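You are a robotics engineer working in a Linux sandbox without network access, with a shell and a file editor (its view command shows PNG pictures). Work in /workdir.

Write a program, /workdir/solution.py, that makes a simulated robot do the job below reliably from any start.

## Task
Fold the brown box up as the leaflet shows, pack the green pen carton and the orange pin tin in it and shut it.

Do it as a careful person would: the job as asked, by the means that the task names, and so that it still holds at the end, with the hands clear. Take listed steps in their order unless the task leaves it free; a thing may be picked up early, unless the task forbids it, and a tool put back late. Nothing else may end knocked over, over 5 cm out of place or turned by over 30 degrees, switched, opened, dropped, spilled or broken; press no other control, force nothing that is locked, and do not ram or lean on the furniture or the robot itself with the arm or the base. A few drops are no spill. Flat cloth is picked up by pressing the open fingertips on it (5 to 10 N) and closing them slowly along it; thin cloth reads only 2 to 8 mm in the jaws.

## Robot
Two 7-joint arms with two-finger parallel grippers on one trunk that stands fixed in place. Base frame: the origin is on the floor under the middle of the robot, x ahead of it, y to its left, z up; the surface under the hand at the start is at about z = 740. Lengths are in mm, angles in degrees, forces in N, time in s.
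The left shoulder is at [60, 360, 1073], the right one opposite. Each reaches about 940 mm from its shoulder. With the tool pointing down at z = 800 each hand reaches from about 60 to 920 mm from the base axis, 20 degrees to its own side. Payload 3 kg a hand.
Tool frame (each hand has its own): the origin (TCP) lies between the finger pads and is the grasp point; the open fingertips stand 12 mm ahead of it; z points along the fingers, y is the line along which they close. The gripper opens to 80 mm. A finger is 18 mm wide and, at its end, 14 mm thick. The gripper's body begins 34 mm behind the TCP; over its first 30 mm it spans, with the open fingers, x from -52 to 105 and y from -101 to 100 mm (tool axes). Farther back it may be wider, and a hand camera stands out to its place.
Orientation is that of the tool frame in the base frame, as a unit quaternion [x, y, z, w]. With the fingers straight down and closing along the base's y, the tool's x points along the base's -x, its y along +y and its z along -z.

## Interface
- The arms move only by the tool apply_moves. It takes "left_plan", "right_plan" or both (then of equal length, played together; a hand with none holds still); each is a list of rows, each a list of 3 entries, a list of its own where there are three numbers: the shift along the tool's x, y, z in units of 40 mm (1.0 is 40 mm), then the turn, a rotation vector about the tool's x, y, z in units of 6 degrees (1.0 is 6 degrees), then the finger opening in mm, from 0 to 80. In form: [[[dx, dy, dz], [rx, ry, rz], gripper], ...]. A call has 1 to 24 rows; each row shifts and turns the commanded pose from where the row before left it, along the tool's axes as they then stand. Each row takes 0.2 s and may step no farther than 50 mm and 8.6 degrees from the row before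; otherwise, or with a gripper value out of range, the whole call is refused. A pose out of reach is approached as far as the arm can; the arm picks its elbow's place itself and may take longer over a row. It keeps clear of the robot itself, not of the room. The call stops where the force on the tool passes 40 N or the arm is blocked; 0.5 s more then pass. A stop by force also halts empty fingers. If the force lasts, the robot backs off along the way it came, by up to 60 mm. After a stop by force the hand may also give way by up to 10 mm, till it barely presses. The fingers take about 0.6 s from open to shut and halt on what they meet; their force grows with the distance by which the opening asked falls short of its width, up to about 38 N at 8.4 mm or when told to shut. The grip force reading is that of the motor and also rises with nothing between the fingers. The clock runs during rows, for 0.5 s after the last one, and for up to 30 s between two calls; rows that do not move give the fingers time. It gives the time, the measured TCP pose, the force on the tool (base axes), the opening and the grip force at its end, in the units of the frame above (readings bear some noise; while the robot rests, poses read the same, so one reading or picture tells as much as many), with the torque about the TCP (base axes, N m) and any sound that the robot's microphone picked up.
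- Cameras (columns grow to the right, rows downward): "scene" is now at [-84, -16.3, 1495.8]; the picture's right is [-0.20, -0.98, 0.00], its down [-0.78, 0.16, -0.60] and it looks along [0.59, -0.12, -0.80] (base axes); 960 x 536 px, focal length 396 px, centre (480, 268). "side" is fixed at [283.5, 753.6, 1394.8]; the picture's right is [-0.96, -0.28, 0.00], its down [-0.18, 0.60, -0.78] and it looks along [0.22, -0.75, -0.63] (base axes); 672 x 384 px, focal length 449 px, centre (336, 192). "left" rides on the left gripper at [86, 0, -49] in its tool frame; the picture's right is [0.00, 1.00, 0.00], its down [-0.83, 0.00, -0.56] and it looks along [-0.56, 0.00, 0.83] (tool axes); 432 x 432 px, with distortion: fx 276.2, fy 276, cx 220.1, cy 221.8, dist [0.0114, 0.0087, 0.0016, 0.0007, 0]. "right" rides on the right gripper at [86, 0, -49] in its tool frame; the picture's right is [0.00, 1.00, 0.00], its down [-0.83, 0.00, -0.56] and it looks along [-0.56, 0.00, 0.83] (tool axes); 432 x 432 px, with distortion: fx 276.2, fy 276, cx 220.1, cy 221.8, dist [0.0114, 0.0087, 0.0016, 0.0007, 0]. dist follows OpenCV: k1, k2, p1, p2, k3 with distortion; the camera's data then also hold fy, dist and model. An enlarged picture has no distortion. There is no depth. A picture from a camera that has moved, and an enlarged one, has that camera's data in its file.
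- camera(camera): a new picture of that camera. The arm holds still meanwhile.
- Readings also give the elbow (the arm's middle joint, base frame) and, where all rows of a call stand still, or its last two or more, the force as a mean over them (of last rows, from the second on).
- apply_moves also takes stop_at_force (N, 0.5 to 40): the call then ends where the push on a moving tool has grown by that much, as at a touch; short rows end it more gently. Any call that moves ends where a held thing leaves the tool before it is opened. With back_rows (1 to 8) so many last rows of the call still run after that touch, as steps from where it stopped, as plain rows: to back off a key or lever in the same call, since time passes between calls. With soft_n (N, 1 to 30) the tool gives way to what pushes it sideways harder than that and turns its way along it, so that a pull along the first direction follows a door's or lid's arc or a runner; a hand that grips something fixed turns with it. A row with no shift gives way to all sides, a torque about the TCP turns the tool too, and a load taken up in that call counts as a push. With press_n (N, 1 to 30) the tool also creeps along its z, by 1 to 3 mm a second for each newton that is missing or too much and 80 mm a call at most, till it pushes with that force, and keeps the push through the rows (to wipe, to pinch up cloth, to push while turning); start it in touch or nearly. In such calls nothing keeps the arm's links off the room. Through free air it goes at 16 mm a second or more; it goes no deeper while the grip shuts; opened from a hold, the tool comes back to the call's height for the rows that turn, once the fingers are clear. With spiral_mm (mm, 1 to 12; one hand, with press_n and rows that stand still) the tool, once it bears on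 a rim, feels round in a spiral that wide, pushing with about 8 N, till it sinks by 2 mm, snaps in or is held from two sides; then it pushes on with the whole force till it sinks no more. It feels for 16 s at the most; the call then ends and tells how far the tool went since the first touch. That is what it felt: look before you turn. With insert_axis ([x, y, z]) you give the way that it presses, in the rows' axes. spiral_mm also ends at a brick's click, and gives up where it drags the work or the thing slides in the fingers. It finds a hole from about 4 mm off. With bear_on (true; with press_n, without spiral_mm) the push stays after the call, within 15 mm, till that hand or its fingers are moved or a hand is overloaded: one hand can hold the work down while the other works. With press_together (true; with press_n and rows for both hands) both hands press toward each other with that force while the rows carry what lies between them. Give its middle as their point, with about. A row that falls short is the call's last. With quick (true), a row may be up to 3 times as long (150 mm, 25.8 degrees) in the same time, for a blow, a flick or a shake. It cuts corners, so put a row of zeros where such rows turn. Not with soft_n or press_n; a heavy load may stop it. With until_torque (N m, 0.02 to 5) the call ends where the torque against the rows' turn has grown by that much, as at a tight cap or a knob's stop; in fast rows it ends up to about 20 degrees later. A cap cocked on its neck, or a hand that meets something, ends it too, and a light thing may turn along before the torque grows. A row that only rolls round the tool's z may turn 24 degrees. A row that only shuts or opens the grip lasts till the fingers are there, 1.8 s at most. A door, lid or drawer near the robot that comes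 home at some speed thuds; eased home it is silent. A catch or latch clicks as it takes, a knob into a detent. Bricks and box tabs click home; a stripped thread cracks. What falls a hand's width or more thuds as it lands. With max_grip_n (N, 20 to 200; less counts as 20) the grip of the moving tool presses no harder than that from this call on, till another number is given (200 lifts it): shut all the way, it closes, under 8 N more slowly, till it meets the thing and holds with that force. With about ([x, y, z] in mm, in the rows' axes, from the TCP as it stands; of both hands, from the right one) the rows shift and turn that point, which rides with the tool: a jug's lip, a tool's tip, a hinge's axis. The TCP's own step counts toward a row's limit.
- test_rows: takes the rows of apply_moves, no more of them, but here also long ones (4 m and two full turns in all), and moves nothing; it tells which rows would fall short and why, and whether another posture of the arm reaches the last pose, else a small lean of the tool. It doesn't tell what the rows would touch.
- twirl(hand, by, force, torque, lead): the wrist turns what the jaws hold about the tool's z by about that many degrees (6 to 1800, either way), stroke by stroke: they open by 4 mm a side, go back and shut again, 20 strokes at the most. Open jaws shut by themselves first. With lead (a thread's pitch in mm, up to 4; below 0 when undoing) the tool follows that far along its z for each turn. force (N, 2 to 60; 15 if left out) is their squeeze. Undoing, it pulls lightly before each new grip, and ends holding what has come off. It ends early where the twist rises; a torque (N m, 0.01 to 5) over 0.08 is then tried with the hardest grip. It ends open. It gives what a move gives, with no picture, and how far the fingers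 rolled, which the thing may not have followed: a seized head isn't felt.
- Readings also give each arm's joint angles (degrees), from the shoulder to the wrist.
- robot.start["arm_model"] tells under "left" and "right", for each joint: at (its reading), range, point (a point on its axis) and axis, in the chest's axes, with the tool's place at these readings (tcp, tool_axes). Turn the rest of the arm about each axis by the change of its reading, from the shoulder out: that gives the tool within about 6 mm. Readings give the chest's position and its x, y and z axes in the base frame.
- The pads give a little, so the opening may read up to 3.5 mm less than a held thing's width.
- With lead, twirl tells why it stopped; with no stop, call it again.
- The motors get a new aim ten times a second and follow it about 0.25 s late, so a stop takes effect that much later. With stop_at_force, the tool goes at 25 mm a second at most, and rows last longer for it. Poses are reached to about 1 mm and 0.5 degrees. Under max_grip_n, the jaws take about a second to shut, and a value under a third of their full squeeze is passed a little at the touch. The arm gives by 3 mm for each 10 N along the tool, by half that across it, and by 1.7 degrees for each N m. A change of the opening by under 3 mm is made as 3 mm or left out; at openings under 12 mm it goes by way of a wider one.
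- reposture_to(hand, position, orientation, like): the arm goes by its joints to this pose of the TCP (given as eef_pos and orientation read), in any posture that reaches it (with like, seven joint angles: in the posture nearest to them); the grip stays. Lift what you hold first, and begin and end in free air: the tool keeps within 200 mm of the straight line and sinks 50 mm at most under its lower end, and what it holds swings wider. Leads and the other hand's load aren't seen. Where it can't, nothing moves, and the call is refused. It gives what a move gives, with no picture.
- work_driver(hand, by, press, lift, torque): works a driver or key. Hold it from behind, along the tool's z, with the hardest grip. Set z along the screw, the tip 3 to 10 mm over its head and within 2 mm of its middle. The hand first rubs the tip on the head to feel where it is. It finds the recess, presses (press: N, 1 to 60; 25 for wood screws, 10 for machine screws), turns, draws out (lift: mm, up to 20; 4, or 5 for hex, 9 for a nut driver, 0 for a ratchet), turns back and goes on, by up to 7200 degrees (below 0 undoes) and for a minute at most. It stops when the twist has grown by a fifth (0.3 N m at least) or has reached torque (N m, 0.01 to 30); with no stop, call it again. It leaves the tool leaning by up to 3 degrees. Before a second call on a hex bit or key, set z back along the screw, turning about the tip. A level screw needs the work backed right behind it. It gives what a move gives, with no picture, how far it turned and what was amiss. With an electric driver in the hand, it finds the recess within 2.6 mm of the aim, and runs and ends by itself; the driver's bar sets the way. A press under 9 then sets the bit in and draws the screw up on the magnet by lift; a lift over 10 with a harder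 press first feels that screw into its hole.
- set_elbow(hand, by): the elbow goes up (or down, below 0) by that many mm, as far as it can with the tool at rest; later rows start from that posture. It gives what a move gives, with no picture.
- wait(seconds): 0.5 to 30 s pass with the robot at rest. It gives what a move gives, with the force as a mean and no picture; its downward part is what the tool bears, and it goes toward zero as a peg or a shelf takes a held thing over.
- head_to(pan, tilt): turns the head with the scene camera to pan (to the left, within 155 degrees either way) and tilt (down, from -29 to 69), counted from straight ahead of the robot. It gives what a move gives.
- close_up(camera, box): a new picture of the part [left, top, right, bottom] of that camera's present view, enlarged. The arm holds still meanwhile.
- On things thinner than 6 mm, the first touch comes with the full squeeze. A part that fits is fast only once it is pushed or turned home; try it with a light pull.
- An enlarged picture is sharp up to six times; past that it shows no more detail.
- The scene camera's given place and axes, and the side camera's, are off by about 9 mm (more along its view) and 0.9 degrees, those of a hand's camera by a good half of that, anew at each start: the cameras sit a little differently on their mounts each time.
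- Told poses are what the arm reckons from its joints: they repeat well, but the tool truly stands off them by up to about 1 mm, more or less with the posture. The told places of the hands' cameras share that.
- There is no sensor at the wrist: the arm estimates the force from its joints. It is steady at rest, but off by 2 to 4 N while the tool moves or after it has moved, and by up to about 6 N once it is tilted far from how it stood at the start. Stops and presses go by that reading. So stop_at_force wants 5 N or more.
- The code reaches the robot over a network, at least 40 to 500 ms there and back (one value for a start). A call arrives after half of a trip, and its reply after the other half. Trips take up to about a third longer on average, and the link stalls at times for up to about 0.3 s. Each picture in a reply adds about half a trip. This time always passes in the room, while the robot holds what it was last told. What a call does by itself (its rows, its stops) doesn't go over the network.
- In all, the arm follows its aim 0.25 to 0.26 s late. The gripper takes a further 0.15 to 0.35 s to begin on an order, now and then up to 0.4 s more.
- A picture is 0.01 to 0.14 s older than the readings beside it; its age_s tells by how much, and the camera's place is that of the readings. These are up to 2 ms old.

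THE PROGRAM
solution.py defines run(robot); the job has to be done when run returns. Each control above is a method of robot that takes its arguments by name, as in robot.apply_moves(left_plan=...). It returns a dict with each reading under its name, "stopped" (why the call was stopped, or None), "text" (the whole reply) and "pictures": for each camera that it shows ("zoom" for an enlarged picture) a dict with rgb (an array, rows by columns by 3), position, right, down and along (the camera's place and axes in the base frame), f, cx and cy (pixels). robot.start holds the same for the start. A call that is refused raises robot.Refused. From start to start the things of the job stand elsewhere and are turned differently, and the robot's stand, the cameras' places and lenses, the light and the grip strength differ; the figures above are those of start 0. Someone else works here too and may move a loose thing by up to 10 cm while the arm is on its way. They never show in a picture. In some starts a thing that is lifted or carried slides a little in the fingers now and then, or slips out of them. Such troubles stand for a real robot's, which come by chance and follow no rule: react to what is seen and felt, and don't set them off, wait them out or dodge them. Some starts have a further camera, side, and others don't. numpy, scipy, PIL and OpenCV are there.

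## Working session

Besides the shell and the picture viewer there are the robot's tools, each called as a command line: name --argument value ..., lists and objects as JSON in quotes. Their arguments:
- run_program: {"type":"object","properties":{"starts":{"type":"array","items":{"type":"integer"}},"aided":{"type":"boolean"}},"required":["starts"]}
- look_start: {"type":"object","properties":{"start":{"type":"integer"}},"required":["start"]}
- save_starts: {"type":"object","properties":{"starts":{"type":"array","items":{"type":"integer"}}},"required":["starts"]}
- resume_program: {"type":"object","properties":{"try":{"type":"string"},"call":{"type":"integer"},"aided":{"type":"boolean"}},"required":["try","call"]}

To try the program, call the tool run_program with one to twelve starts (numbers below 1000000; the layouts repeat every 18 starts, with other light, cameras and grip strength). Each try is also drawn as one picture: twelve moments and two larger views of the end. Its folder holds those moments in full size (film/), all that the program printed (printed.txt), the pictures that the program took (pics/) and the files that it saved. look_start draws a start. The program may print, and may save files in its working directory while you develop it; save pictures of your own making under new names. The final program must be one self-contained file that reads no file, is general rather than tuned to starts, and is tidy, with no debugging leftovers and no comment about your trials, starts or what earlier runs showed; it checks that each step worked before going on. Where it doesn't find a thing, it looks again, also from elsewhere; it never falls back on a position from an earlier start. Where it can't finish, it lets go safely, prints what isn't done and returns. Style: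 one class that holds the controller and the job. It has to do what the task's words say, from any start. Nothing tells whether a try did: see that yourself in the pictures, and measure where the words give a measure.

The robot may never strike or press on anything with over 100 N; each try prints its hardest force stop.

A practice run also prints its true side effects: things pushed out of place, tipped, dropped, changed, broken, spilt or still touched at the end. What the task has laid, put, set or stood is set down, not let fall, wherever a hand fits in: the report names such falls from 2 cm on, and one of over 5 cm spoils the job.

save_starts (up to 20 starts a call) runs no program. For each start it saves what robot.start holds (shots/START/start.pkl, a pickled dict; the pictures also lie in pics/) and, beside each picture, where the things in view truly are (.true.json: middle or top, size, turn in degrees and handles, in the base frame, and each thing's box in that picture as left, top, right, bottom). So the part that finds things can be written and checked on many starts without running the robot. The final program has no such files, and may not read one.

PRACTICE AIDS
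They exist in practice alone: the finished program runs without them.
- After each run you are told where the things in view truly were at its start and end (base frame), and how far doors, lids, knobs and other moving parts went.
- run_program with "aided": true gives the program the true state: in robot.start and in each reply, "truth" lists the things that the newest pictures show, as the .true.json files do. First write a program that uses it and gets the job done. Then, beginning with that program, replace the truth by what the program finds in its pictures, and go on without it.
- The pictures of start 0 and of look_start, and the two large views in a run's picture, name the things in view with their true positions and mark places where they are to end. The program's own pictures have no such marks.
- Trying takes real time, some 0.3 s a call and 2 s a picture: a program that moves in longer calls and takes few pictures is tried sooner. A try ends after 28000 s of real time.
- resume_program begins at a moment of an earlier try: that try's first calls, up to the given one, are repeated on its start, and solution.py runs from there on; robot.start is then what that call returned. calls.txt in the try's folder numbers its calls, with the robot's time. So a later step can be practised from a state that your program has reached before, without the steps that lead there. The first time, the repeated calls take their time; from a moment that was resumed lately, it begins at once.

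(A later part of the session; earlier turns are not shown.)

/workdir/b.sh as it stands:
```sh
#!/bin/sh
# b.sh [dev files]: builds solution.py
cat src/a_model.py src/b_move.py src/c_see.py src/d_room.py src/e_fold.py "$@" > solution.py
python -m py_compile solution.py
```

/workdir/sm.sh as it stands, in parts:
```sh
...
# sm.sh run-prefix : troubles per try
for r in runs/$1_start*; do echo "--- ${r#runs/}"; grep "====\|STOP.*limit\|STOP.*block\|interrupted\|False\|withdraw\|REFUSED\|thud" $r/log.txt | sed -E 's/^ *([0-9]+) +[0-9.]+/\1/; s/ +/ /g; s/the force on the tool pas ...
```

```bash
cd /workdir && awk '$1>=205 && $1<=257' runs/085_start535/log.txt | sed -E 's/^ *([0-9]+) +[0-9.]+/\1/; s/  +/ /g' | cut -c1-140 | head -70
```

```text
205 match right True est [416.8 119.2 -16. ] FW=40 WT=17 IW=52 LS=89 LFE=90 LBE=-21 RS=87 RFE=90 RBE=-14 | err [1.8 1.6 0.1] IW=56 WT=9
205 > pinch right [91.5 0. 30. ] 3.0
207 ~ RS=90 
208 ~ [509. -32. -6. 0.]
209 ~ RS=86 
212 match right True est [510.4 -30.7 -6. ] FW=40 WT=17 IW=52 LS=89 LFE=90 LBE=-21 RS=87 RFE=90 RBE=-14 | err [1.6 1.1 0. ] IW=56 WT=9
212 route [510. -31. -6.] F23 BE25 LF25 LLW25 [430. -50. 0.] RLW32 L59
213 > hold left [ 0. 148. 3.] 80
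215 posture left [-57. 35. 91. 126. -40. 62. 50.]
218 . l cmd [ 0. 148. -3.7] off [0. 0.5 6.3] a0.3 F [-4. 2. 16.] o 79.8 g0
219 elbow left [ 335. 434. 1233.] [ 339. 524. 1113.] tip [ 1.1 -0.6 0. ] F [-1. 2. 15.]
221 match right True est [510.3 -31. -6. ] FW=40 WT=17 IW=51 LS=89 LFE=90 LBE=-21 RS=87 RFE=90 RBE=-14 | err [1.4 1. 0.2] IW=56 WT=9
223 ~ IW=68 
223 > raise_front_wall
225 ~ FW=81 IW=56 
227 ~ FW=45 
230 match right True est [510.1 -35.3 -6. ] FW=47 WT=17 IW=45 LS=89 LFE=90 LBE=-20 RS=87 RFE=90 RBE=-13 | err [ 1. -3.2 0.2] IW=56 WT=10
230 > roll_front_wall
232 ~ FW=59 
233 ~ FW=76 IW=65 
235 ~ FW=81 
236 ~ IW=82 WT=15 
237 ~ FW=84 IW=105 RFE=89 WT=18 
238 ~ FW=87 IW=119 LFE=89 
239 ~ IW=126 
239 > seat_front_wall
240 ~ FW=90 IW=134 RS=89 
241 STOP stopped in row 3 (left hand): the force on the tool passed its limit at 40 N (th [[-0.0, -2.0, -0.0], [2.0, -1.0, 1.0]]
242 STOP stopped in row 2 (right hand): the held thing left the tool; the commanded pose [[-0.0, -1.0, -0.0], [1.0, 1.0, 1.0]]
243 ~ WT=25 [509. -34. -6. 0.]
244 ~ IW=128 WT=40 
245 ~ IW=122 WT=57 
245 . r cmd [ -0. -78.5 20. ] off [-0. 0.6 1.3] a0.3 F [-0. 3. 8.] o 8.6 g40
246 ~ WT=51 
247 ~ IW=119 WT=56 
247 . r cmd [ 0. -77.9 10. ] off [0.2 1.1 5.2] a0.7 F [-4. 0. 16.] o 12.8 g0
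248 ~ WT=60 
248 . r cmd [ -0. -81.6 10.1] off [0.3 1.5 5. ] a0.8 F [-1. 6. 10.] o 13.0 g1
249 ~ IW=102 WT=78 
249 . r cmd [ -0. -81.6 5.6] off [0.3 2. 7.6] a0.9 F [-4. 4. 17.] o 12.6 g0
250 ! heard: click, click
250 ~ IW=96 WT=84 
250 . r cmd [ -0. -81.6 1.1] off [ 0.4 2.9 11.6] a1.0 F [-5. 2. 28.] o 12.6 g0
251 ~ IW=91 WT=90 
251 . r cmd [ -0. -82.8 0.3] off [ 0.5 2.9 11.6] a0.9 F [-6. 2. 29.] o 12.8 g1
252 . r cmd [ -0. -80.4 -0.3] off [ 0.6 2.5 12. ] a0.8 F [-5. 1. 31.] o 12.6 g0
254 . r cmd [ -0. -80.4 -0.3] off [ 0.7 2.4 12.8] a0.7 F [-0. -1. 0.] o 80.0 g0 j [ 0. 32. 25. 131. -39. 26. 64.]
255 . r cmd [ 0.7 -78. 200. ] off [ 0.8 -2.4 -13.5] a0.6 F [ 2. 1. -1.] o 80.0 g0 j [-12. 6. 42. 134. -10. 44. 43.]
257 match right True est [509.9 -33.3 -5.7] FW=90 WT=39 IW=117 LS=90 LFE=90 LBE=-21 RS=90 RFE=90 RBE=-14 | err [1.1 1.7 0.1] WT=89 IW=90
257 => True est [509.9 -33.3 -5.7] FW=90 WT=90 IW=90 LS=90 LFE=90 LBE=-21 RS=90 RFE=90 RBE=-14 | err [1.1 1.7 0.1] 
257 ==== 6 folding the back ears in
257 route [510. -33. -6.] BE28 LF28 LLW27 [430. -50. 0.] RLW32 L59
```

```bash
cd /workdir && cp -r src /tmp/src_085 && ./b.sh && awk 'length>120' solution.py | wc -l && wc -l solution.py && grep -n "truth\|open(\|pickle\|print(" solution.py; python -m pyflakes solution.py 2>&1 | head; ls runs | sed 's/.*start//' | sort -n | uniq | tr '\n' ' '; ls *.png | head -30
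```

```text
0
1429 solution.py
1421:            print("The box is folded, packed and shut.")
1425:            print(f"Stopped: {trouble}. Not done: {left}.")
python3.13: No module named pyflakes
0 1 2 3 4 5 6 7 8 9 10 11 12 13 14 15 16 17 108 109 110 114 115 120 201 202 203 206 207 208 209 211 361 371 374 375 376 377 382 389 393 395 397 400 407 411 413 414 416 418 429 436 452 453 454 455 456 457 458 459 463 468 469 470 486 489 492 494 495 496 497 498 499 501 502 503 505 510 515 524 529 535 5003 5006 5010 5012 5015 m0.png
m1.png
m2.png
```

run_program --starts '[1008,1009,1010,1011,1012,1013,1014,1015,1016,1017,1018,1019]'

```text
start 1008: the program ran to its end; ended at 855 s after 412 calls; force stops 0; side effects: none; picture: runs/086_start1008/film.png
truly, at the start (base frame, mm): brown box middle [574.0, 65.0, 741.0], turned -14.0 degrees; green pen carton middle [402.0, -190.0, 749.0], turned 144.0 degrees; brown box inside top [575.0, 67.0, 743.0], turned -14.0 degrees; orange pin tin middle [562.0, -185.0, 749.0], turned 175.0 degrees; brown box left side middle [459.0, 94.0, 741.0], turned to 0.0 degrees (shut 90.0, open 0.0); brown box left back ear middle [485.0, 198.0, 741.0], turned to 0.0 degrees (shut 90.0, open 0.0); brown box back wall middle [601.0, 171.0, 741.0], turned to -0.0 degrees (shut 90.0, open 0.0); brown box left front ear middle [433.0, -10.0, 741.0], turned to -0.0 degrees (shut 90.0, open 0.0); brown box front wall middle [548.0, -41.0, 741.0], turned to -0.0 degrees (shut 90.0, open 0.0); brown box wall top middle [540.0, -71.0, 741.0], turned to -0.0 degrees (shut 90.0, open 0.0); brown box right side middle [690.0, 36.0, 741.0], turned to 0.0 degrees (shut 90.0, open 0.0); brown box left lid wing middle [522.0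, 302.0, 741.0], turned to 0.0 degrees (shut 90.0, open 0.0); brown box lid middle [626.0, 272.0, 741.0], turned to 0.0 degrees (shut 90.0, open 0.0); brown box inner wall middle [533.0, -100.0, 741.0], turned to -0.0 degrees (shut 90.0, open 0.0); brown box right back ear middle [716.0, 140.0, 741.0], turned to 0.0 degrees (shut 90.0, open 0.0); brown box right front ear middle [664.0, -68.0, 741.0], turned to -0.0 degrees (shut 90.0, open 0.0)
truly, at the end (base frame, mm): brown box middle [478.0, -55.0, 741.0], turned -12.0 degrees; green pen carton middle [477.0, -72.0, 752.0], turned 167.0 degrees; brown box inside top [479.0, -54.0, 743.0], turned -12.0 degrees; orange pin tin middle [486.0, -20.0, 752.0], turned -137.0 degrees; thumb nut middle [580.0, 650.0, 747.0], turned 90.0 degrees; die spring middle [660.0, 650.0, 752.0], turned 90.0 degrees
truly, parts that move: brown box left side turns from 90 (shut) to 0 (open) degrees: 0 at the start, 0 to 150.4 on the way, 91.1 at the end; brown box left back ear turns from 90 (shut) to 0 (open) degrees: 0 at the start, -42.5 to 160.9 on the way, 89.5 at the end; brown box back wall turns from 90 (shut) to 0 (open) degrees: -0 at the start, -0.3 to 90.6 on the way, 87.8 at the end; brown box left front ear turns from 90 (shut) to 0 (open) degrees: -0 at the start, -42.6 to 156.9 on the way, 89.6 at the end; brown box front wall turns from 90 (shut) to 0 (open) degrees: -0 at the start, -0 to 90.5 on the way, 89.5 at the end; brown box wall top turns from 90 (shut) to 0 (open) degrees: -0 at the start, -0.1 to 90.7 on the way, 85.7 at the end; brown box right side turns from 90 (shut) to 0 (open) degrees: 0 at the start, 0 to 148.1 on the way, 90.3 at the end; brown box left lid wing turns from 90 (shut) to 0 (open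) degrees: 0 at the start, 0 to 164.3 on the way, 96.1 at the end
The box is folded, packed and shut.

start 1009: the program ran to its end; ended at 974 s after 441 calls; force stops 0; side effects: none; picture: runs/086_start1009/film.png
truly, at the start (base frame, mm): brown box middle [479.0, 23.0, 741.0], turned 1.0 degrees; green pen carton middle [638.0, -214.0, 749.0], turned 41.0 degrees; brown box inside top [479.0, 24.0, 743.0], turned 1.0 degrees; orange pin tin middle [756.0, -207.0, 749.0], turned 170.0 degrees; brown box right back ear middle [596.0, 133.0, 741.0], turned to 0.0 degrees (shut 90.0, open 0.0); brown box back wall middle [477.0, 132.0, 741.0], turned to -0.0 degrees (shut 90.0, open 0.0); brown box right lid wing middle [583.0, 242.0, 741.0], turned to 0.0 degrees (shut 90.0, open 0.0); brown box lid middle [475.0, 236.0, 741.0], turned to 0.0 degrees (shut 90.0, open 0.0); brown box right side middle [599.0, 25.0, 741.0], turned to -0.0 degrees (shut 90.0, open 0.0); brown box left back ear middle [358.0, 128.0, 741.0], turned to 0.0 degrees (shut 90.0, open 0.0); brown box lid flap middle [473.0, 335.0, 741.0], turned to 0.0 degrees (shut 90.0, open 0.0); brown box left lid wing middle [367.0, 237.0, 741.0], turned to 0.0 degrees (shut 90.0, open 0.0); box leaflet middle [852.0, 182.0, 873.0], turned -82.0 degrees; brown box inner wall middle [483.0, -148.0, 741.0], turned to -0.0 degrees (shut 90.0, open 0.0); brown box right front ear middle [601.0, -82.0, 741.0], turned to -0.0 degrees (shut 90.0, open 0.0); brown box left side middle [360.0, 20.0, 741.0], turned to -0.0 degrees (shut 90.0, open 0.0)
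truly, at the end (base frame, mm): brown box middle [486.0, -98.0, 741.0], turned -3.0 degrees; green pen carton middle [486.0, -114.0, 752.0], turned -3.0 degrees; brown box inside top [486.0, -96.0, 743.0], turned -3.0 degrees; orange pin tin middle [488.0, -60.0, 752.0], turned -148.0 degrees; thumb nut middle [680.0, 600.0, 747.0], turned 90.0 degrees
truly, parts that move: brown box right back ear turns from 90 (shut) to 0 (open) degrees: 0 at the start, -27.9 to 163.5 on the way, 89.5 at the end; brown box back wall turns from 90 (shut) to 0 (open) degrees: -0 at the start, -0.1 to 90.6 on the way, 87.8 at the end; brown box right lid wing turns from 90 (shut) to 0 (open) degrees: 0 at the start, 0 to 159.8 on the way, 93.4 at the end; brown box lid turns from 90 (shut) to 0 (open) degrees: 0 at the start, -0.7 to 94 on the way, 94 at the end; brown box right side turns from 90 (shut) to 0 (open) degrees: -0 at the start, -0 to 146.8 on the way, 91 at the end; brown box left back ear turns from 90 (shut) to 0 (open) degrees: 0 at the start, -55.7 to 172 on the way, 89.5 at the end; brown box lid flap turns from 90 (shut) to 0 (open) degrees: 0 at the start, 0 to 108.3 on the way, 85.8 at the end; brown box left lid wing turns from 90 (shut) to 0 (open) degrees: 0 at the start, -0.2 to 164.1 on the way, 96.1 at the end
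The box is folded, packed and shut.

start 1010: the program ran to its end; ended at 1019 s after 471 calls; force stops 0; side effects: none; picture: runs/086_start1010/film.png
truly, at the start (base frame, mm): brown box middle [463.0, 215.0, 741.0], turned -18.0 degrees; green pen carton middle [331.0, -44.0, 749.0], turned -58.0 degrees; brown box inside top [464.0, 217.0, 743.0], turned -18.0 degrees; orange pin tin middle [500.0, -65.0, 749.0], turned -158.0 degrees; brown box lid middle [530.0, 418.0, 741.0], turned to 0.0 degrees (shut 90.0, open 0.0); brown box back wall middle [497.0, 319.0, 741.0], turned to -0.0 degrees (shut 90.0, open 0.0); brown box left lid wing middle [428.0, 455.0, 741.0], turned to 0.0 degrees (shut 90.0, open 0.0); brown box right lid wing middle [634.0, 387.0, 741.0], turned to 0.0 degrees (shut 90.0, open 0.0); brown box left back ear middle [384.0, 354.0, 741.0], turned to 0.0 degrees (shut 90.0, open 0.0); brown box right back ear middle [610.0, 280.0, 741.0], turned to 0.0 degrees (shut 90.0, open 0.0); brown box lid flap middle [561.0, 512.0, 741.0], turned to 0.0 degrees (shut 90.0, open 0.0); brown box inner wall middle [410.0, 53.0, 741.0], turned to -0.0 degrees (shut 90.0, open 0.0); brown box left side middle [350.0, 252.0, 741.0], turned to 0.0 degrees (shut 90.0, open 0.0); brown box right side middle [576.0, 178.0, 741.0], turned to 0.0 degrees (shut 90.0, open 0.0); brown box wall top middle [419.0, 82.0, 741.0], turned to -0.0 degrees (shut 90.0, open 0.0); brown box front wall middle [429.0, 111.0, 741.0], turned to -0.0 degrees (shut 90.0, open 0.0)
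truly, at the end (base frame, mm): brown box middle [381.0, 18.0, 741.0], turned 1.0 degrees; green pen carton middle [380.0, 1.0, 752.0], turned -179.0 degrees; brown box inside top [381.0, 20.0, 743.0], turned 1.0 degrees; orange pin tin middle [380.0, 54.0, 752.0], turned -46.0 degrees; thumb nut middle [530.0, 750.0, 747.0], turned 90.0 degrees; die spring middle [610.0, 750.0, 752.0], turned 90.0 degrees
truly, parts that move: brown box lid turns from 90 (shut) to 0 (open) degrees: 0 at the start, -0.7 to 94.6 on the way, 94.6 at the end; brown box back wall turns from 90 (shut) to 0 (open) degrees: -0 at the start, -0.2 to 90.6 on the way, 87.9 at the end; brown box left lid wing turns from 90 (shut) to 0 (open) degrees: 0 at the start, 0 to 163.7 on the way, 95.7 at the end; brown box right lid wing turns from 90 (shut) to 0 (open) degrees: 0 at the start, 0 to 162.9 on the way, 95.3 at the end; brown box left back ear turns from 90 (shut) to 0 (open) degrees: 0 at the start, -40.4 to 162.5 on the way, 89.5 at the end; brown box right back ear turns from 90 (shut) to 0 (open) degrees: 0 at the start, -40.6 to 161.8 on the way, 89.5 at the end; brown box lid flap turns from 90 (shut) to 0 (open) degrees: 0 at the start, 0 to 107.1 on the way, 85.2 at the end; brown box inner wall turns from 90 (shut) to 0 (open) degrees: -0 at the start, -0 to 131.6 on the way, 96.8 at the end
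The box is folded, packed and shut.

start 1011: the program ran to its end; ended at 903 s after 440 calls; force stops 1, the hardest at 40 N; side effects: none; picture: runs/086_start1011/film.png
truly, at the start (base frame, mm): brown box middle [418.0, 165.0, 742.0], turned 2.0 degrees; green pen carton middle [498.0, -8.0, 752.0], turned -163.0 degrees; brown box inside top [418.0, 167.0, 743.0], turned 2.0 degrees; orange pin tin middle [511.0, -100.0, 749.0], turned 87.0 degrees; brown box right lid wing middle [519.0, 385.0, 741.0], turned to 0.0 degrees (shut 90.0, open 0.0); brown box right back ear middle [533.0, 276.0, 741.0], turned to 0.0 degrees (shut 90.0, open 0.0); brown box right front ear middle [541.0, 61.0, 741.0], turned to -0.0 degrees (shut 90.0, open 0.0); brown box lid middle [411.0, 378.0, 741.0], turned to 0.0 degrees (shut 90.0, open 0.0); brown box back wall middle [414.0, 274.0, 741.0], turned to 0.0 degrees (shut 90.0, open 0.0); brown box inner wall middle [424.0, -6.0, 741.0], turned to 0.0 degrees (shut 90.0, open 0.0); brown box wall top middle [423.0, 25.0, 741.0], turned to -0.0 degrees (shut 90.0, open 0.0); brown box right side middle [537.0, 169.0, 742.0], turned to 0.0 degrees (shut 90.0, open 0.0); brown box lid flap middle [407.0, 477.0, 741.0], turned to 0.0 degrees (shut 90.0, open 0.0); brown box front wall middle [422.0, 56.0, 741.0], turned to -0.0 degrees (shut 90.0, open 0.0); brown box left lid wing middle [303.0, 378.0, 741.0], turned to 0.0 degrees (shut 90.0, open 0.0); brown box left back ear middle [296.0, 268.0, 741.0], turned to 0.0 degrees (shut 90.0, open 0.0)
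truly, at the end (base frame, mm): brown box middle [470.0, 99.0, 741.0], turned 1.0 degrees; green pen carton middle [471.0, 83.0, 752.0], turned -179.0 degrees; brown box inside top [470.0, 101.0, 743.0], turned 1.0 degrees; orange pin tin middle [471.0, 135.0, 752.0], turned 59.0 degrees; thumb nut middle [580.0, 800.0, 747.0], turned 90.0 degrees
truly, parts that move: brown box right lid wing turns from 90 (shut) to 0 (open) degrees: 0 at the start, 0 to 161.6 on the way, 94.3 at the end; brown box right back ear turns from 90 (shut) to 0 (open) degrees: 0 at the start, -33.2 to 160.9 on the way, 89.5 at the end; brown box right front ear turns from 90 (shut) to 0 (open) degrees: -0 at the start, -33.3 to 154.9 on the way, 89.6 at the end; brown box lid turns from 90 (shut) to 0 (open) degrees: 0 at the start, -0.6 to 94.2 on the way, 94.2 at the end; brown box back wall turns from 90 (shut) to 0 (open) degrees: 0 at the start, -0.5 to 90.6 on the way, 87.8 at the end; brown box inner wall turns from 90 (shut) to 0 (open) degrees: 0 at the start, 0 to 129.2 on the way, 95.2 at the end; brown box wall top turns from 90 (shut) to 0 (open) degrees: -0 at the start, -0 to 89.8 on the way, 84 at the end; brown box right side turns from 90 (shut) to 0 (open) degrees: 0 at the start, 0 to 148.2 on the way, 90.1 at the end
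The box is folded, packed and shut.

start 1012: the program ran to its end; ended at 1070 s after 447 calls; force stops 0; side effects: none; picture: runs/086_start1012/film.png
truly, at the start (base frame, mm): brown box middle [413.0, 91.0, 742.0], turned -17.0 degrees; green pen carton middle [379.0, -244.0, 749.0], turned -30.0 degrees; brown box inside top [414.0, 93.0, 743.0], turned -17.0 degrees; orange pin tin middle [515.0, -177.0, 749.0], turned -36.0 degrees; brown box right back ear middle [558.0, 161.0, 742.0], turned to -0.0 degrees (shut 90.0, open 0.0); brown box back wall middle [444.0, 196.0, 742.0], turned to -0.1 degrees (shut 90.0, open 0.0); box leaflet middle [720.0, 52.0, 873.0], turned -93.0 degrees; brown box right side middle [527.0, 57.0, 742.0], turned to -0.0 degrees (shut 90.0, open 0.0); brown box right front ear middle [496.0, -46.0, 742.0], turned to 0.0 degrees (shut 90.0, open 0.0); brown box right lid wing middle [578.0, 268.0, 742.0], turned to -0.0 degrees (shut 90.0, open 0.0); brown box inner wall middle [364.0, -72.0, 742.0], turned to 0.0 degrees (shut 90.0, open 0.0); brown box lid middle [474.0, 296.0, 742.0], turned to 0.1 degrees (shut 90.0, open 0.0); brown box wall top middle [373.0, -43.0, 742.0], turned to -0.0 degrees (shut 90.0, open 0.0); brown box front wall middle [382.0, -13.0, 742.0], turned to 0.0 degrees (shut 90.0, open 0.0); brown box left back ear middle [330.0, 228.0, 742.0], turned to -0.0 degrees (shut 90.0, open 0.0); brown box left side middle [299.0, 125.0, 742.0], turned to -0.0 degrees (shut 90.0, open 0.0)
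truly, at the end (base frame, mm): brown box middle [411.0, -200.0, 741.0], turned -1.0 degrees; green pen carton middle [411.0, -217.0, 752.0], turned -1.0 degrees; brown box inside top [411.0, -199.0, 743.0], turned -1.0 degrees; orange pin tin middle [411.0, -163.0, 752.0], turned 54.0 degrees; thumb nut middle [530.0, 600.0, 747.0], turned 90.0 degrees; brown box wall top middle [410.0, -279.0, 796.0], turned to 92.9 degrees (shut 90.0, open 0.0); die spring middle [610.0, 600.0, 752.0], turned 90.0 degrees; brown box front wall middle [410.0, -282.0, 769.0], turned to 89.5 degrees (shut 90.0, open 0.0); brown box inner wall middle [410.0, -275.0, 769.0], turned to 86.4 degrees (shut 90.0, open 0.0); brown box left front ear middle [348.0, -278.0, 768.0], turned to 89.6 degrees (shut 90.0, open 0.0); brown box right front ear middle [472.0, -280.0, 769.0], turned to 89.6 degrees (shut 90.0, open 0.0); brown box lid flap middle [410.0, -271.0, 768.0], turned to 85.7 degrees (shut 90.0, open 0.0); press bar middle [710.0, 600.0, 760.0], turned -94.0 degrees; brown box lid middle [411.0, -193.0, 794.0], turned to 94.1 degrees (shut 90.0, open 0.0)
truly, parts that move: brown box right back ear turns from 90 (shut) to 0 (open) degrees: -0 at the start, -43.7 to 162.5 on the way, 89.5 at the end; brown box back wall turns from 90 (shut) to 0 (open) degrees: -0.1 at the start, -1.2 to 90.6 on the way, 87.8 at the end; brown box right side turns from 90 (shut) to 0 (open) degrees: -0 at the start, -0 to 150.8 on the way, 90.2 at the end; brown box right front ear turns from 90 (shut) to 0 (open) degrees: 0 at the start, -43.8 to 155.1 on the way, 89.6 at the end; brown box right lid wing turns from 90 (shut) to 0 (open) degrees: -0 at the start, -0 to 163.5 on the way, 96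 at the end; brown box inner wall turns from 90 (shut) to 0 (open) degrees: 0 at the start, 0 to 111.1 on the way, 86.4 at the end; brown box lid turns from 90 (shut) to 0 (open) degrees: 0.1 at the start, -0.4 to 94.1 on the way, 94.1 at the end; brown box wall top turns from 90 (shut) to 0 (open) degrees: -0 at the start, -0 to 98.3 on the way, 92.9 at the end
The box is folded, packed and shut.

start 1013: the program ran to its end; ended at 1013 s after 456 calls; force stops 0; side effects: none; picture: runs/086_start1013/film.png
truly, at the start (base frame, mm): brown box middle [493.0, 136.0, 742.0], turned 8.0 degrees; green pen carton middle [496.0, -169.0, 749.0], turned 150.0 degrees; brown box inside top [493.0, 138.0, 743.0], turned 8.0 degrees; orange pin tin middle [679.0, -115.0, 749.0], turned -70.0 degrees; brown box right lid wing middle [568.0, 366.0, 742.0], turned to -0.0 degrees (shut 90.0, open 0.0); brown box right back ear middle [595.0, 260.0, 742.0], turned to -0.0 degrees (shut 90.0, open 0.0); brown box lid middle [462.0, 347.0, 742.0], turned to 0.1 degrees (shut 90.0, open 0.0); brown box back wall middle [477.0, 244.0, 742.0], turned to -0.1 degrees (shut 90.0, open 0.0); brown box inner wall middle [518.0, -33.0, 742.0], turned to 0.0 degrees (shut 90.0, open 0.0); brown box lid flap middle [447.0, 445.0, 741.0], turned to -0.0 degrees (shut 90.0, open 0.0); brown box right side middle [611.0, 154.0, 742.0], turned to -0.0 degrees (shut 90.0, open 0.0); brown box wall top middle [513.0, -3.0, 742.0], turned to -0.0 degrees (shut 90.0, open 0.0); box leaflet middle [835.0, 166.0, 873.0], turned -87.0 degrees; brown box right front ear middle [626.0, 47.0, 742.0], turned to 0.0 degrees (shut 90.0, open 0.0); brown box front wall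 middle [509.0, 28.0, 742.0], turned to 0.0 degrees (shut 90.0, open 0.0); brown box left lid wing middle [354.0, 335.0, 742.0], turned to -0.0 degrees (shut 90.0, open 0.0)
truly, at the end (base frame, mm): brown box middle [477.0, -111.0, 741.0], turned -1.0 degrees; green pen carton middle [478.0, -129.0, 752.0], turned 179.0 degrees; brown box inside top [478.0, -109.0, 743.0], turned -1.0 degrees; orange pin tin middle [479.0, -75.0, 752.0], turned -11.0 degrees; thumb nut middle [630.0, 700.0, 747.0], turned 90.0 degrees; brown box wall top middle [476.0, -189.0, 797.0], turned to 85.5 degrees (shut 90.0, open 0.0)
truly, parts that move: brown box right lid wing turns from 90 (shut) to 0 (open) degrees: -0 at the start, -0 to 162.1 on the way, 94.7 at the end; brown box right back ear turns from 90 (shut) to 0 (open) degrees: -0 at the start, -34.6 to 160.8 on the way, 89.5 at the end; brown box lid turns from 90 (shut) to 0 (open) degrees: 0.1 at the start, -0.7 to 94.6 on the way, 94.6 at the end; brown box back wall turns from 90 (shut) to 0 (open) degrees: -0.1 at the start, -0.2 to 90.6 on the way, 87.9 at the end; brown box inner wall turns from 90 (shut) to 0 (open) degrees: 0 at the start, 0 to 126.8 on the way, 93.7 at the end; brown box lid flap turns from 90 (shut) to 0 (open) degrees: -0 at the start, -0 to 105.6 on the way, 85.2 at the end; brown box right side turns from 90 (shut) to 0 (open) degrees: -0 at the start, -0 to 148.6 on the way, 91 at the end; brown box wall top turns from 90 (shut) to 0 (open) degrees: -0 at the start, -0.1 to 91.1 on the way, 85.5 at the end
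The box is folded, packed and shut.

start 1014: the program ran to its end; ended at 905 s after 429 calls; force stops 0; side effects: none; picture: runs/086_start1014/film.png
truly, at the start (base frame, mm): brown box middle [535.0, 148.0, 741.0], turned 23.0 degrees; green pen carton middle [533.0, -15.0, 752.0], turned -170.0 degrees; brown box inside top [534.0, 149.0, 743.0], turned 23.0 degrees; orange pin tin middle [704.0, 22.0, 751.0], turned -156.0 degrees; brown box lid middle [450.0, 343.0, 741.0], turned to 0.0 degrees (shut 90.0, open 0.0); brown box back wall middle [491.0, 248.0, 741.0], turned to 0.0 degrees (shut 90.0, open 0.0); brown box right lid wing middle [548.0, 389.0, 741.0], turned to 0.0 degrees (shut 90.0, open 0.0); brown box lid flap middle [411.0, 435.0, 741.0], turned to 0.0 degrees (shut 90.0, open 0.0); brown box left lid wing middle [350.0, 304.0, 741.0], turned to 0.0 degrees (shut 90.0, open 0.0); brown box right back ear middle [601.0, 294.0, 741.0], turned to 0.0 degrees (shut 90.0, open 0.0); brown box left back ear middle [383.0, 199.0, 741.0], turned to 0.0 degrees (shut 90.0, open 0.0); brown box inner wall middle [602.0, -9.0, 741.0], turned to 0.0 degrees (shut 90.0, open 0.0); brown box wall top middle [590.0, 19.0, 741.0], turned to 0.0 degrees (shut 90.0, open 0.0); brown box right side middle [644.0, 195.0, 741.0], turned to 0.0 degrees (shut 90.0, open 0.0); brown box left side middle [425.0, 100.0, 742.0], turned to 0.0 degrees (shut 90.0, open 0.0); brown box left front ear middle [468.0, 2.0, 741.0], turned to -0.0 degrees (shut 90.0, open 0.0)
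truly, at the end (base frame, mm): brown box middle [588.0, 5.0, 741.0], turned 15.0 degrees; green pen carton middle [592.0, -12.0, 752.0], turned -165.0 degrees; brown box inside top [587.0, 7.0, 743.0], turned 15.0 degrees; orange pin tin middle [581.0, 39.0, 752.0], turned -97.0 degrees
truly, parts that move: brown box lid turns from 90 (shut) to 0 (open) degrees: 0 at the start, -0.6 to 94.2 on the way, 94.2 at the end; brown box back wall turns from 90 (shut) to 0 (open) degrees: 0 at the start, -0.3 to 90.6 on the way, 87.8 at the end; brown box right lid wing turns from 90 (shut) to 0 (open) degrees: 0 at the start, 0 to 161.6 on the way, 94.3 at the end; brown box lid flap turns from 90 (shut) to 0 (open) degrees: 0 at the start, 0 to 109.8 on the way, 85.6 at the end; brown box left lid wing turns from 90 (shut) to 0 (open) degrees: 0 at the start, 0 to 158.9 on the way, 92.9 at the end; brown box right back ear turns from 90 (shut) to 0 (open) degrees: 0 at the start, -33.2 to 161.3 on the way, 89.5 at the end; brown box left back ear turns from 90 (shut) to 0 (open) degrees: 0 at the start, -31.9 to 161.8 on the way, 89.5 at the end; brown box inner wall turns from 90 (shut) to 0 (open) degrees: 0 at the start, 0 to 127.8 on the way, 95.1 at the end
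The box is folded, packed and shut.

start 1015: the program ran to its end; ended at 355 s after 289 calls; force stops 0; side effects: none; picture: runs/086_start1015/film.png
truly, at the start (base frame, mm): brown box middle [574.0, 239.0, 742.0], turned 0.0 degrees; green pen carton middle [522.0, -152.0, 749.0], turned -51.0 degrees; brown box inside top [574.0, 240.0, 743.0], turned 0.0 degrees; orange pin tin middle [551.0, -39.0, 749.0], turned 173.0 degrees; brown box left side middle [455.0, 239.0, 742.0], turned to -0.0 degrees (shut 90.0, open 0.0); brown box left back ear middle [455.0, 346.0, 742.0], turned to -0.0 degrees (shut 90.0, open 0.0); brown box back wall middle [574.0, 348.0, 742.0], turned to -0.1 degrees (shut 90.0, open 0.0); brown box left front ear middle [455.0, 131.0, 742.0], turned to 0.0 degrees (shut 90.0, open 0.0); brown box front wall middle [574.0, 129.0, 742.0], turned to 0.0 degrees (shut 90.0, open 0.0); brown box wall top middle [574.0, 99.0, 742.0], turned to -0.0 degrees (shut 90.0, open 0.0); brown box left lid wing middle [466.0, 456.0, 742.0], turned to -0.0 degrees (shut 90.0, open 0.0); brown box right side middle [693.0, 239.0, 742.0], turned to -0.0 degrees (shut 90.0, open 0.0); brown box inner wall middle [574.0, 68.0, 742.0], turned to 0.0 degrees (shut 90.0, open 0.0); brown box lid middle [574.0, 452.0, 742.0], turned to 0.1 degrees (shut 90.0, open 0.0); brown box right back ear middle [693.0, 346.0, 742.0], turned to -0.0 degrees (shut 90.0, open 0.0); brown box right front ear middle [693.0, 131.0, 742.0], turned to 0.0 degrees (shut 90.0, open 0.0)
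truly, at the end (base frame, mm): brown box middle [574.0, 239.0, 742.0], turned 0.0 degrees; green pen carton middle [522.0, -152.0, 749.0], turned -51.0 degrees; brown box inside top [574.0, 240.0, 743.0], turned 0.0 degrees; orange pin tin middle [551.0, -39.0, 749.0], turned 173.0 degrees; brown box left lid wing middle [466.0, 456.0, 742.0], turned to -0.0 degrees (shut 90.0, open 0.0); brown box lid flap middle [575.0, 551.0, 741.0], turned to -0.0 degrees (shut 90.0, open 0.0); brown box lid middle [574.0, 452.0, 742.0], turned to 0.1 degrees (shut 90.0, open 0.0); brown box left back ear middle [455.0, 346.0, 742.0], turned to -0.0 degrees (shut 90.0, open 0.0); brown box back wall middle [574.0, 348.0, 742.0], turned to -0.1 degrees (shut 90.0, open 0.0); brown box right lid wing middle [683.0, 455.0, 742.0], turned to -0.0 degrees (shut 90.0, open 0.0); brown box left side middle [455.0, 239.0, 742.0], turned to -0.0 degrees (shut 90.0, open 0.0); thumb nut middle [680.0, 700.0, 747.0], turned 90.0 degrees
truly, parts that move: brown box left side turns from 90 (shut) to 0 (open) degrees: -0 at the start, -0 to -0 on the way, -0 at the end; brown box left back ear turns from 90 (shut) to 0 (open) degrees: -0 at the start, -0 to -0 on the way, -0 at the end; brown box back wall turns from 90 (shut) to 0 (open) degrees: -0.1 at the start, -0.1 to -0.1 on the way, -0.1 at the end; brown box left front ear turns from 90 (shut) to 0 (open) degrees: 0 at the start, 0 to 0 on the way, 0 at the end; brown box front wall turns from 90 (shut) to 0 (open) degrees: 0 at the start, 0 to 0 on the way, 0 at the end; brown box wall top turns from 90 (shut) to 0 (open) degrees: -0 at the start, -0 to -0 on the way, -0 at the end; brown box left lid wing turns from 90 (shut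) to 0 (open) degrees: -0 at the start, -0 to -0 on the way, -0 at the end; brown box right side turns from 90 (shut) to 0 (open) degrees: -0 at the start, -0 to -0 on the way, -0 at the end
Stopped: finding the blank failed. Not done: finding the blank; surveying the table; folding one side up; folding the other side up; folding the front ears in; rolling the front wall over them; folding the back ears in; folding the lid's flap; folding the lid's left wing; folding the lid's right wing; folding the back wall up; packing the green pen carton; packing the orange pin tin; shutting the lid.

start 1016: the program ran to its end; ended at 953 s after 420 calls; force stops 0; side effects: none; picture: runs/086_start1016/film.png
truly, at the start (base frame, mm): brown box middle [538.0, 124.0, 742.0], turned -23.0 degrees; green pen carton middle [481.0, -225.0, 749.0], turned 102.0 degrees; brown box inside top [539.0, 125.0, 743.0], turned -23.0 degrees; orange pin tin middle [741.0, -204.0, 749.0], turned 16.0 degrees; box leaflet middle [847.0, 133.0, 873.0], turned -108.0 degrees; brown box right back ear middle [690.0, 176.0, 742.0], turned to -0.0 degrees (shut 90.0, open 0.0); brown box back wall middle [581.0, 224.0, 742.0], turned to -0.1 degrees (shut 90.0, open 0.0); brown box right lid wing middle [722.0, 281.0, 742.0], turned to -0.0 degrees (shut 90.0, open 0.0); brown box lid middle [621.0, 320.0, 742.0], turned to 0.1 degrees (shut 90.0, open 0.0); brown box right side middle [648.0, 77.0, 742.0], turned to -0.0 degrees (shut 90.0, open 0.0); brown box right front ear middle [606.0, -22.0, 742.0], turned to 0.0 degrees (shut 90.0, open 0.0); brown box inner wall middle [471.0, -33.0, 742.0], turned to 0.0 degrees (shut 90.0, open 0.0); brown box left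 back ear middle [470.0, 269.0, 742.0], turned to -0.0 degrees (shut 90.0, open 0.0); brown box wall top middle [483.0, -5.0, 742.0], turned to -0.0 degrees (shut 90.0, open 0.0); brown box left lid wing middle [523.0, 365.0, 742.0], turned to -0.0 degrees (shut 90.0, open 0.0); brown box lid flap middle [660.0, 412.0, 741.0], turned to -0.0 degrees (shut 90.0, open 0.0)
truly, at the end (base frame, mm): brown box middle [489.0, -40.0, 741.0], turned 1.0 degrees; green pen carton middle [490.0, -57.0, 752.0], turned 1.0 degrees; brown box inside top [489.0, -38.0, 743.0], turned 1.0 degrees; orange pin tin middle [490.0, -5.0, 752.0], turned 63.0 degrees; thumb nut middle [680.0, 600.0, 747.0], turned 90.0 degrees
truly, parts that move: brown box right back ear turns from 90 (shut) to 0 (open) degrees: -0 at the start, -35.2 to 160.6 on the way, 89.5 at the end; brown box back wall turns from 90 (shut) to 0 (open) degrees: -0.1 at the start, -0.4 to 90.6 on the way, 87.9 at the end; brown box right lid wing turns from 90 (shut) to 0 (open) degrees: -0 at the start, -0 to 162 on the way, 94.9 at the end; brown box lid turns from 90 (shut) to 0 (open) degrees: 0.1 at the start, -0.6 to 94.6 on the way, 94.6 at the end; brown box right side turns from 90 (shut) to 0 (open) degrees: -0 at the start, -0 to 148.7 on the way, 91 at the end; brown box right front ear turns from 90 (shut) to 0 (open) degrees: 0 at the start, -35.2 to 153.5 on the way, 89.6 at the end; brown box inner wall turns from 90 (shut) to 0 (open) degrees: 0 at the start, 0 to 110 on the way, 87 at the end; brown box left back ear turns from 90 (shut) to 0 (open) degrees: -0 at the start, -46 to 163.2 on the way, 89.5 at the end
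The box is folded, packed and shut.

start 1017: the program ran to its end; ended at 1005 s after 453 calls; force stops 0; side effects: none; picture: runs/086_start1017/film.png
truly, at the start (base frame, mm): brown box middle [372.0, 118.0, 741.0], turned 0.0 degrees; green pen carton middle [333.0, -199.0, 749.0], turned -70.0 degrees; brown box inside top [372.0, 120.0, 743.0], turned 0.0 degrees; orange pin tin middle [494.0, -201.0, 749.0], turned 127.0 degrees; brown box right back ear middle [491.0, 226.0, 741.0], turned to 0.0 degrees (shut 90.0, open 0.0); brown box right lid wing middle [480.0, 335.0, 741.0], turned to 0.0 degrees (shut 90.0, open 0.0); brown box right side middle [491.0, 119.0, 741.0], turned to 0.0 degrees (shut 90.0, open 0.0); box leaflet middle [820.0, 38.0, 873.0], turned -81.0 degrees; brown box right front ear middle [491.0, 11.0, 741.0], turned to -0.0 degrees (shut 90.0, open 0.0); brown box inner wall middle [372.0, -52.0, 741.0], turned to -0.0 degrees (shut 90.0, open 0.0); brown box back wall middle [372.0, 228.0, 741.0], turned to -0.0 degrees (shut 90.0, open 0.0); brown box lid middle [371.0, 332.0, 741.0], turned to 0.0 degrees (shut 90.0, open 0.0); brown box wall top middle [372.0, -22.0, 741.0], turned to -0.0 degrees (shut 90.0, open 0.0); brown box front wall middle [372.0, 9.0, 741.0], turned to -0.0 degrees (shut 90.0, open 0.0)
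truly, at the end (base frame, mm): brown box middle [436.0, -149.0, 741.0], turned 0.0 degrees; green pen carton middle [438.0, -165.0, 752.0], turned -180.0 degrees; brown box inside top [436.0, -147.0, 743.0], turned 0.0 degrees; orange pin tin middle [437.0, -114.0, 752.0], turned 125.0 degrees; thumb nut middle [530.0, 650.0, 747.0], turned 90.0 degrees; die spring middle [610.0, 650.0, 752.0], turned 90.0 degrees; brown box wall top middle [437.0, -227.0, 797.0], turned to 83.9 degrees (shut 90.0, open 0.0); brown box front wall middle [437.0, -231.0, 769.0], turned to 89.5 degrees (shut 90.0, open 0.0); brown box left front ear middle [374.0, -228.0, 769.0], turned to 89.6 degrees (shut 90.0, open 0.0); brown box inner wall middle [437.0, -224.0, 770.0], turned to 95.4 degrees (shut 90.0, open 0.0); brown box lid flap middle [437.0, -219.0, 770.0], turned to 86.2 degrees (shut 90.0, open 0.0); brown box right front ear middle [498.0, -227.0, 768.0], turned to 89.6 degrees (shut 90.0, open 0.0); press bar middle [710.0, 650.0, 760.0], turned -94.0 degrees
truly, parts that move: brown box right back ear turns from 90 (shut) to 0 (open) degrees: 0 at the start, -37.1 to 161.6 on the way, 89.5 at the end; brown box right lid wing turns from 90 (shut) to 0 (open) degrees: 0 at the start, 0 to 161.8 on the way, 94.7 at the end; brown box right side turns from 90 (shut) to 0 (open) degrees: 0 at the start, 0 to 149.1 on the way, 91 at the end; brown box right front ear turns from 90 (shut) to 0 (open) degrees: -0 at the start, -37.1 to 157.1 on the way, 89.6 at the end; brown box inner wall turns from 90 (shut) to 0 (open) degrees: -0 at the start, -0 to 131.6 on the way, 95.4 at the end; brown box back wall turns from 90 (shut) to 0 (open) degrees: -0 at the start, -0.1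 to 90.6 on the way, 87.8 at the end; brown box lid turns from 90 (shut) to 0 (open) degrees: 0 at the start, -0.7 to 93.6 on the way, 93.6 at the end; brown box wall top turns from 90 (shut) to 0 (open) degrees: -0 at the start, -0 to 90.7 on the way, 83.9 at the end
The box is folded, packed and shut.

start 1018: the program ran to its end; ended at 1066 s after 497 calls; force stops 0; side effects: none; picture: runs/086_start1018/film.png
truly, at the start (base frame, mm): brown box middle [418.0, 260.0, 742.0], turned -17.0 degrees; green pen carton middle [424.0, -39.0, 749.0], turned -98.0 degrees; brown box inside top [419.0, 262.0, 743.0], turned -17.0 degrees; orange pin tin middle [518.0, -19.0, 749.0], turned -121.0 degrees; brown box back wall middle [451.0, 365.0, 742.0], turned to -0.1 degrees (shut 90.0, open 0.0); brown box left back ear middle [337.0, 398.0, 742.0], turned to -0.0 degrees (shut 90.0, open 0.0); brown box left side middle [305.0, 296.0, 742.0], turned to -0.0 degrees (shut 90.0, open 0.0); brown box lid middle [482.0, 464.0, 742.0], turned to 0.1 degrees (shut 90.0, open 0.0); brown box left lid wing middle [379.0, 499.0, 742.0], turned to -0.0 degrees (shut 90.0, open 0.0); brown box right back ear middle [564.0, 328.0, 742.0], turned to -0.0 degrees (shut 90.0, open 0.0); brown box right side middle [532.0, 225.0, 742.0], turned to -0.0 degrees (shut 90.0, open 0.0); brown box right lid wing middle [586.0, 435.0, 742.0], turned to -0.0 degrees (shut 90.0, open 0.0); brown box front wall middle [386.0, 156.0, 742.0], turned to 0.0 degrees (shut 90.0, open 0.0); brown box right front ear middle [500.0, 122.0, 742.0], turned to 0.0 degrees (shut 90.0, open 0.0); brown box left front ear middle [273.0, 193.0, 742.0], turned to -0.0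 degrees (shut 90.0, open 0.0); brown box lid flap middle [511.0, 559.0, 741.0], turned to -0.0 degrees (shut 90.0, open 0.0)
truly, at the end (base frame, mm): brown box middle [440.0, -11.0, 741.0], turned 1.0 degrees; green pen carton middle [442.0, -27.0, 752.0], turned -179.0 degrees; brown box inside top [440.0, -9.0, 743.0], turned 1.0 degrees; orange pin tin middle [441.0, 27.0, 752.0], turned -151.0 degrees; thumb nut middle [580.0, 800.0, 747.0], turned 90.0 degrees
truly, parts that move: brown box back wall turns from 90 (shut) to 0 (open) degrees: -0.1 at the start, -0.2 to 90.6 on the way, 87.8 at the end; brown box left back ear turns from 90 (shut) to 0 (open) degrees: -0 at the start, -51.7 to 162.3 on the way, 89.5 at the end; brown box left side turns from 90 (shut) to 0 (open) degrees: -0 at the start, -0 to 152.9 on the way, 91.1 at the end; brown box lid turns from 90 (shut) to 0 (open) degrees: 0.1 at the start, -0.4 to 93.3 on the way, 93.3 at the end; brown box left lid wing turns from 90 (shut) to 0 (open) degrees: -0 at the start, -0 to 162.8 on the way, 95.2 at the end; brown box right back ear turns from 90 (shut) to 0 (open) degrees: -0 at the start, -33 to 164.1 on the way, 89.5 at the end; brown box right side turns from 90 (shut) to 0 (open) degrees: -0 at the start, -0 to 148.2 on the way, 91 at the end; brown box right lid wing turns from 90 (shut) to 0 (open) degrees: -0 at the start, -0 to 161.2 on the way, 94.3 at the end
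The box is folded, packed and shut.

start 1019: the program ran to its end; ended at 1129 s after 468 calls; force stops 0; side effects: none; picture: runs/086_start1019/film.png
truly, at the start (base frame, mm): brown box middle [427.0, 126.0, 742.0], turned 6.0 degrees; green pen carton middle [414.0, -157.0, 749.0], turned 171.0 degrees; brown box inside top [426.0, 128.0, 743.0], turned 6.0 degrees; orange pin tin middle [575.0, -66.0, 749.0], turned -119.0 degrees; box leaflet middle [721.0, 205.0, 873.0], turned -91.0 degrees; brown box right lid wing middle [510.0, 353.0, 742.0], turned to -0.0 degrees (shut 90.0, open 0.0); brown box right back ear middle [533.0, 246.0, 742.0], turned to -0.0 degrees (shut 90.0, open 0.0); brown box lid middle [403.0, 338.0, 742.0], turned to 0.1 degrees (shut 90.0, open 0.0); brown box back wall middle [415.0, 234.0, 742.0], turned to -0.1 degrees (shut 90.0, open 0.0); brown box right side middle [545.0, 139.0, 742.0], turned to -0.0 degrees (shut 90.0, open 0.0); brown box lid flap middle [392.0, 437.0, 741.0], turned to -0.0 degrees (shut 90.0, open 0.0); brown box inner wall middle [445.0, -44.0, 742.0], turned to 0.0 degrees (shut 90.0, open 0.0); brown box wall top middle [442.0, -14.0, 742.0], turned to -0.0 degrees (shut 90.0, open 0.0); brown box right front ear middle [557.0, 32.0, 742.0], turned to 0.0 degrees (shut 90.0, open 0.0); brown box front wall middle [438.0, 17.0, 742.0], turned to 0.0 degrees (shut 90.0, open 0.0); brown box left lid wing middle [295.0, 329.0, 742.0], turned to -0.0 degrees (shut 90.0, open 0.0)
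truly, at the end (base frame, mm): brown box middle [431.0, -141.0, 741.0], turned -1.0 degrees; green pen carton middle [433.0, -160.0, 752.0], turned 179.0 degrees; brown box inside top [431.0, -140.0, 743.0], turned -1.0 degrees; orange pin tin middle [432.0, -105.0, 752.0], turned -151.0 degrees; thumb nut middle [580.0, 650.0, 747.0], turned 90.0 degrees; brown box wall top middle [430.0, -220.0, 797.0], turned to 83.7 degrees (shut 90.0, open 0.0); die spring middle [660.0, 650.0, 752.0], turned 90.0 degrees; brown box front wall middle [430.0, -223.0, 769.0], turned to 89.5 degrees (shut 90.0, open 0.0); brown box left front ear middle [368.0, -219.0, 769.0], turned to 89.6 degrees (shut 90.0, open 0.0); brown box inner wall middle [430.0, -216.0, 770.0], turned to 95.5 degrees (shut 90.0, open 0.0); brown box lid flap middle [430.0, -212.0, 767.0], turned to 85.2 degrees (shut 90.0, open 0.0); brown box right front ear middle [491.0, -221.0, 768.0], turned to 89.6 degrees (shut 90.0, open 0.0)
truly, parts that move: brown box right lid wing turns from 90 (shut) to 0 (open) degrees: -0 at the start, -0 to 161.6 on the way, 94.8 at the end; brown box right back ear turns from 90 (shut) to 0 (open) degrees: -0 at the start, -40.8 to 160.9 on the way, 89.5 at the end; brown box lid turns from 90 (shut) to 0 (open) degrees: 0.1 at the start, -0.6 to 94.6 on the way, 94.6 at the end; brown box back wall turns from 90 (shut) to 0 (open) degrees: -0.1 at the start, -0.3 to 90.6 on the way, 87.9 at the end; brown box right side turns from 90 (shut) to 0 (open) degrees: -0 at the start, -0 to 150.1 on the way, 91 at the end; brown box lid flap turns from 90 (shut) to 0 (open) degrees: -0 at the start, -0.1 to 107.9 on the way, 85.2 at the end; brown box inner wall turns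 from 90 (shut) to 0 (open) degrees: 0 at the start, 0 to 130.8 on the way, 95.5 at the end; brown box wall top turns from 90 (shut) to 0 (open) degrees: -0 at the start, -0 to 91.9 on the way, 83.7 at the end
The box is folded, packed and shut.
```

```bash
cd /workdir; ls runs/086_start1015/ runs/086_start1015/pics | head -40; cat runs/086_start1015/pics/$(ls runs/086_start1015/pics | grep json | head -8 | tail -1); head -30 runs/086_start1015/calls.txt | cut -c1-120; cat /tmp/cal.py
```

```text
runs/086_start1015/:
calls.txt
film
film.png
pics
printed.txt
solution.py

runs/086_start1015/pics:
000_left.json
000_left.png
000_right.json
000_right.png
000_scene.json
000_scene.png
000_side.json
000_side.png
003_scene.json
003_scene.png
008_left.json
008_left.png
010_left.json
010_left.png
014_left.json
014_left.png
017_scene.json
017_scene.png
021_left.json
021_left.png
024_left.json
024_left.png
028_left.json
028_left.png
031_scene.json
031_scene.png
035_left.json
035_left.png
038_left.json
038_left.png
041_left.json
{"position": [435.1, 363.0, 1000.6], "right": [-0.0043, 1.0, -0.0036], "down": [0.8252, 0.0056, 0.565], "along": [0.565, -0.0005, -0.8252], "f": 276.2, "cx": 220.1, "cy": 221.8, "fy": 276.0, "dist": [0.0114, 0.0087, 0.0016, 0.0007, 0], "model": "radial", "age_s": 0.052}1 2.6 s apply_moves
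2 3.7 s head_to
3 3.8 s camera
4 6.7 s apply_moves
5 11.0 s reposture_to
6 12.0 s apply_moves
7 12.1 s camera
8 13.7 s apply_moves
9 13.8 s camera
10 14.9 s apply_moves
11 17.9 s apply_moves
12 17.9 s camera
13 19.8 s apply_moves
14 21.5 s head_to
15 21.6 s camera
16 24.5 s apply_moves
17 25.5 s reposture_to
18 26.5 s apply_moves
19 26.6 s camera
20 28.3 s apply_moves
21 28.4 s camera
22 29.4 s apply_moves
23 32.4 s apply_moves
24 32.5 s camera
25 34.4 s apply_moves
26 36.2 s head_to
27 36.3 s camera
28 39.1 s apply_moves
29 40.2 s reposture_to
30 41.2 s apply_moves
import pickle,sys,cv2,numpy as np
from multiprocessing import Pool
src=''.join(open(f'/workdir/src/{n}.py').read() for n in 'a_model b_move c_see d_room e_fold'.split())
exec(src)
np.set_printoptions(precision=1,suppress=True,linewidth=200)
S=pickle.load(open('/tmp/first7.pkl','rb'))
def job():
    j=BoxJob.__new__(BoxJob); j.mount={c:np.zeros(6) for c in ('scene',*HANDS)}; j.place=np.zeros(3); j.angle={n:0.0 for n in PANELS if n!='floor'}; j.goods={}; return j
def ratio(j,view):
    _, _, pixels, normals = j.contour(view)
    inside, outside = (sample(view.vote, pixels + out * normals) for out in (-3, 3))
    return int(((inside > 0.5) & (outside < 0)).sum()), int((inside < -0.7).sum()), int((outside > 0.7).sum())
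def one(a):
    st,gain=a
    cv2.setNumThreads(1)
    T={}; vs=[develop(c,{**p,'rgb':np.clip(p['rgb']*np.array(gain),0,255).astype(np.uint8)},T) for c,p in S[st]]; j=job(); j.search(vs[0]); ok=[]; rs=[]
    for h,v in (('left',vs[1:4]),('right',vs[4:7])):
        j.align(v[0],width=10); j.fit([vs[0],*v],['scene',h]); ok.append(all(j.agrees(x,.35) for x in [vs[0],*v])); rs+=[ratio(j,x) for x in [vs[0],*v]]
    return st,gain,ok,j.place,max(rs,key=lambda r:(r[1]+r[2])/max(r[0],1)),rs
if __name__=='__main__':
    sts=[int(a) for a in sys.argv[1:]] or list(S)
    with Pool(4) as P:
        out=P.map(one,[(s,(1,1,1)) for s in sts])
    for o in sorted(out,key=lambda o:-(o[4][1]+o[4][2])/max(o[4][0],1))[:8]: print(*o)
```

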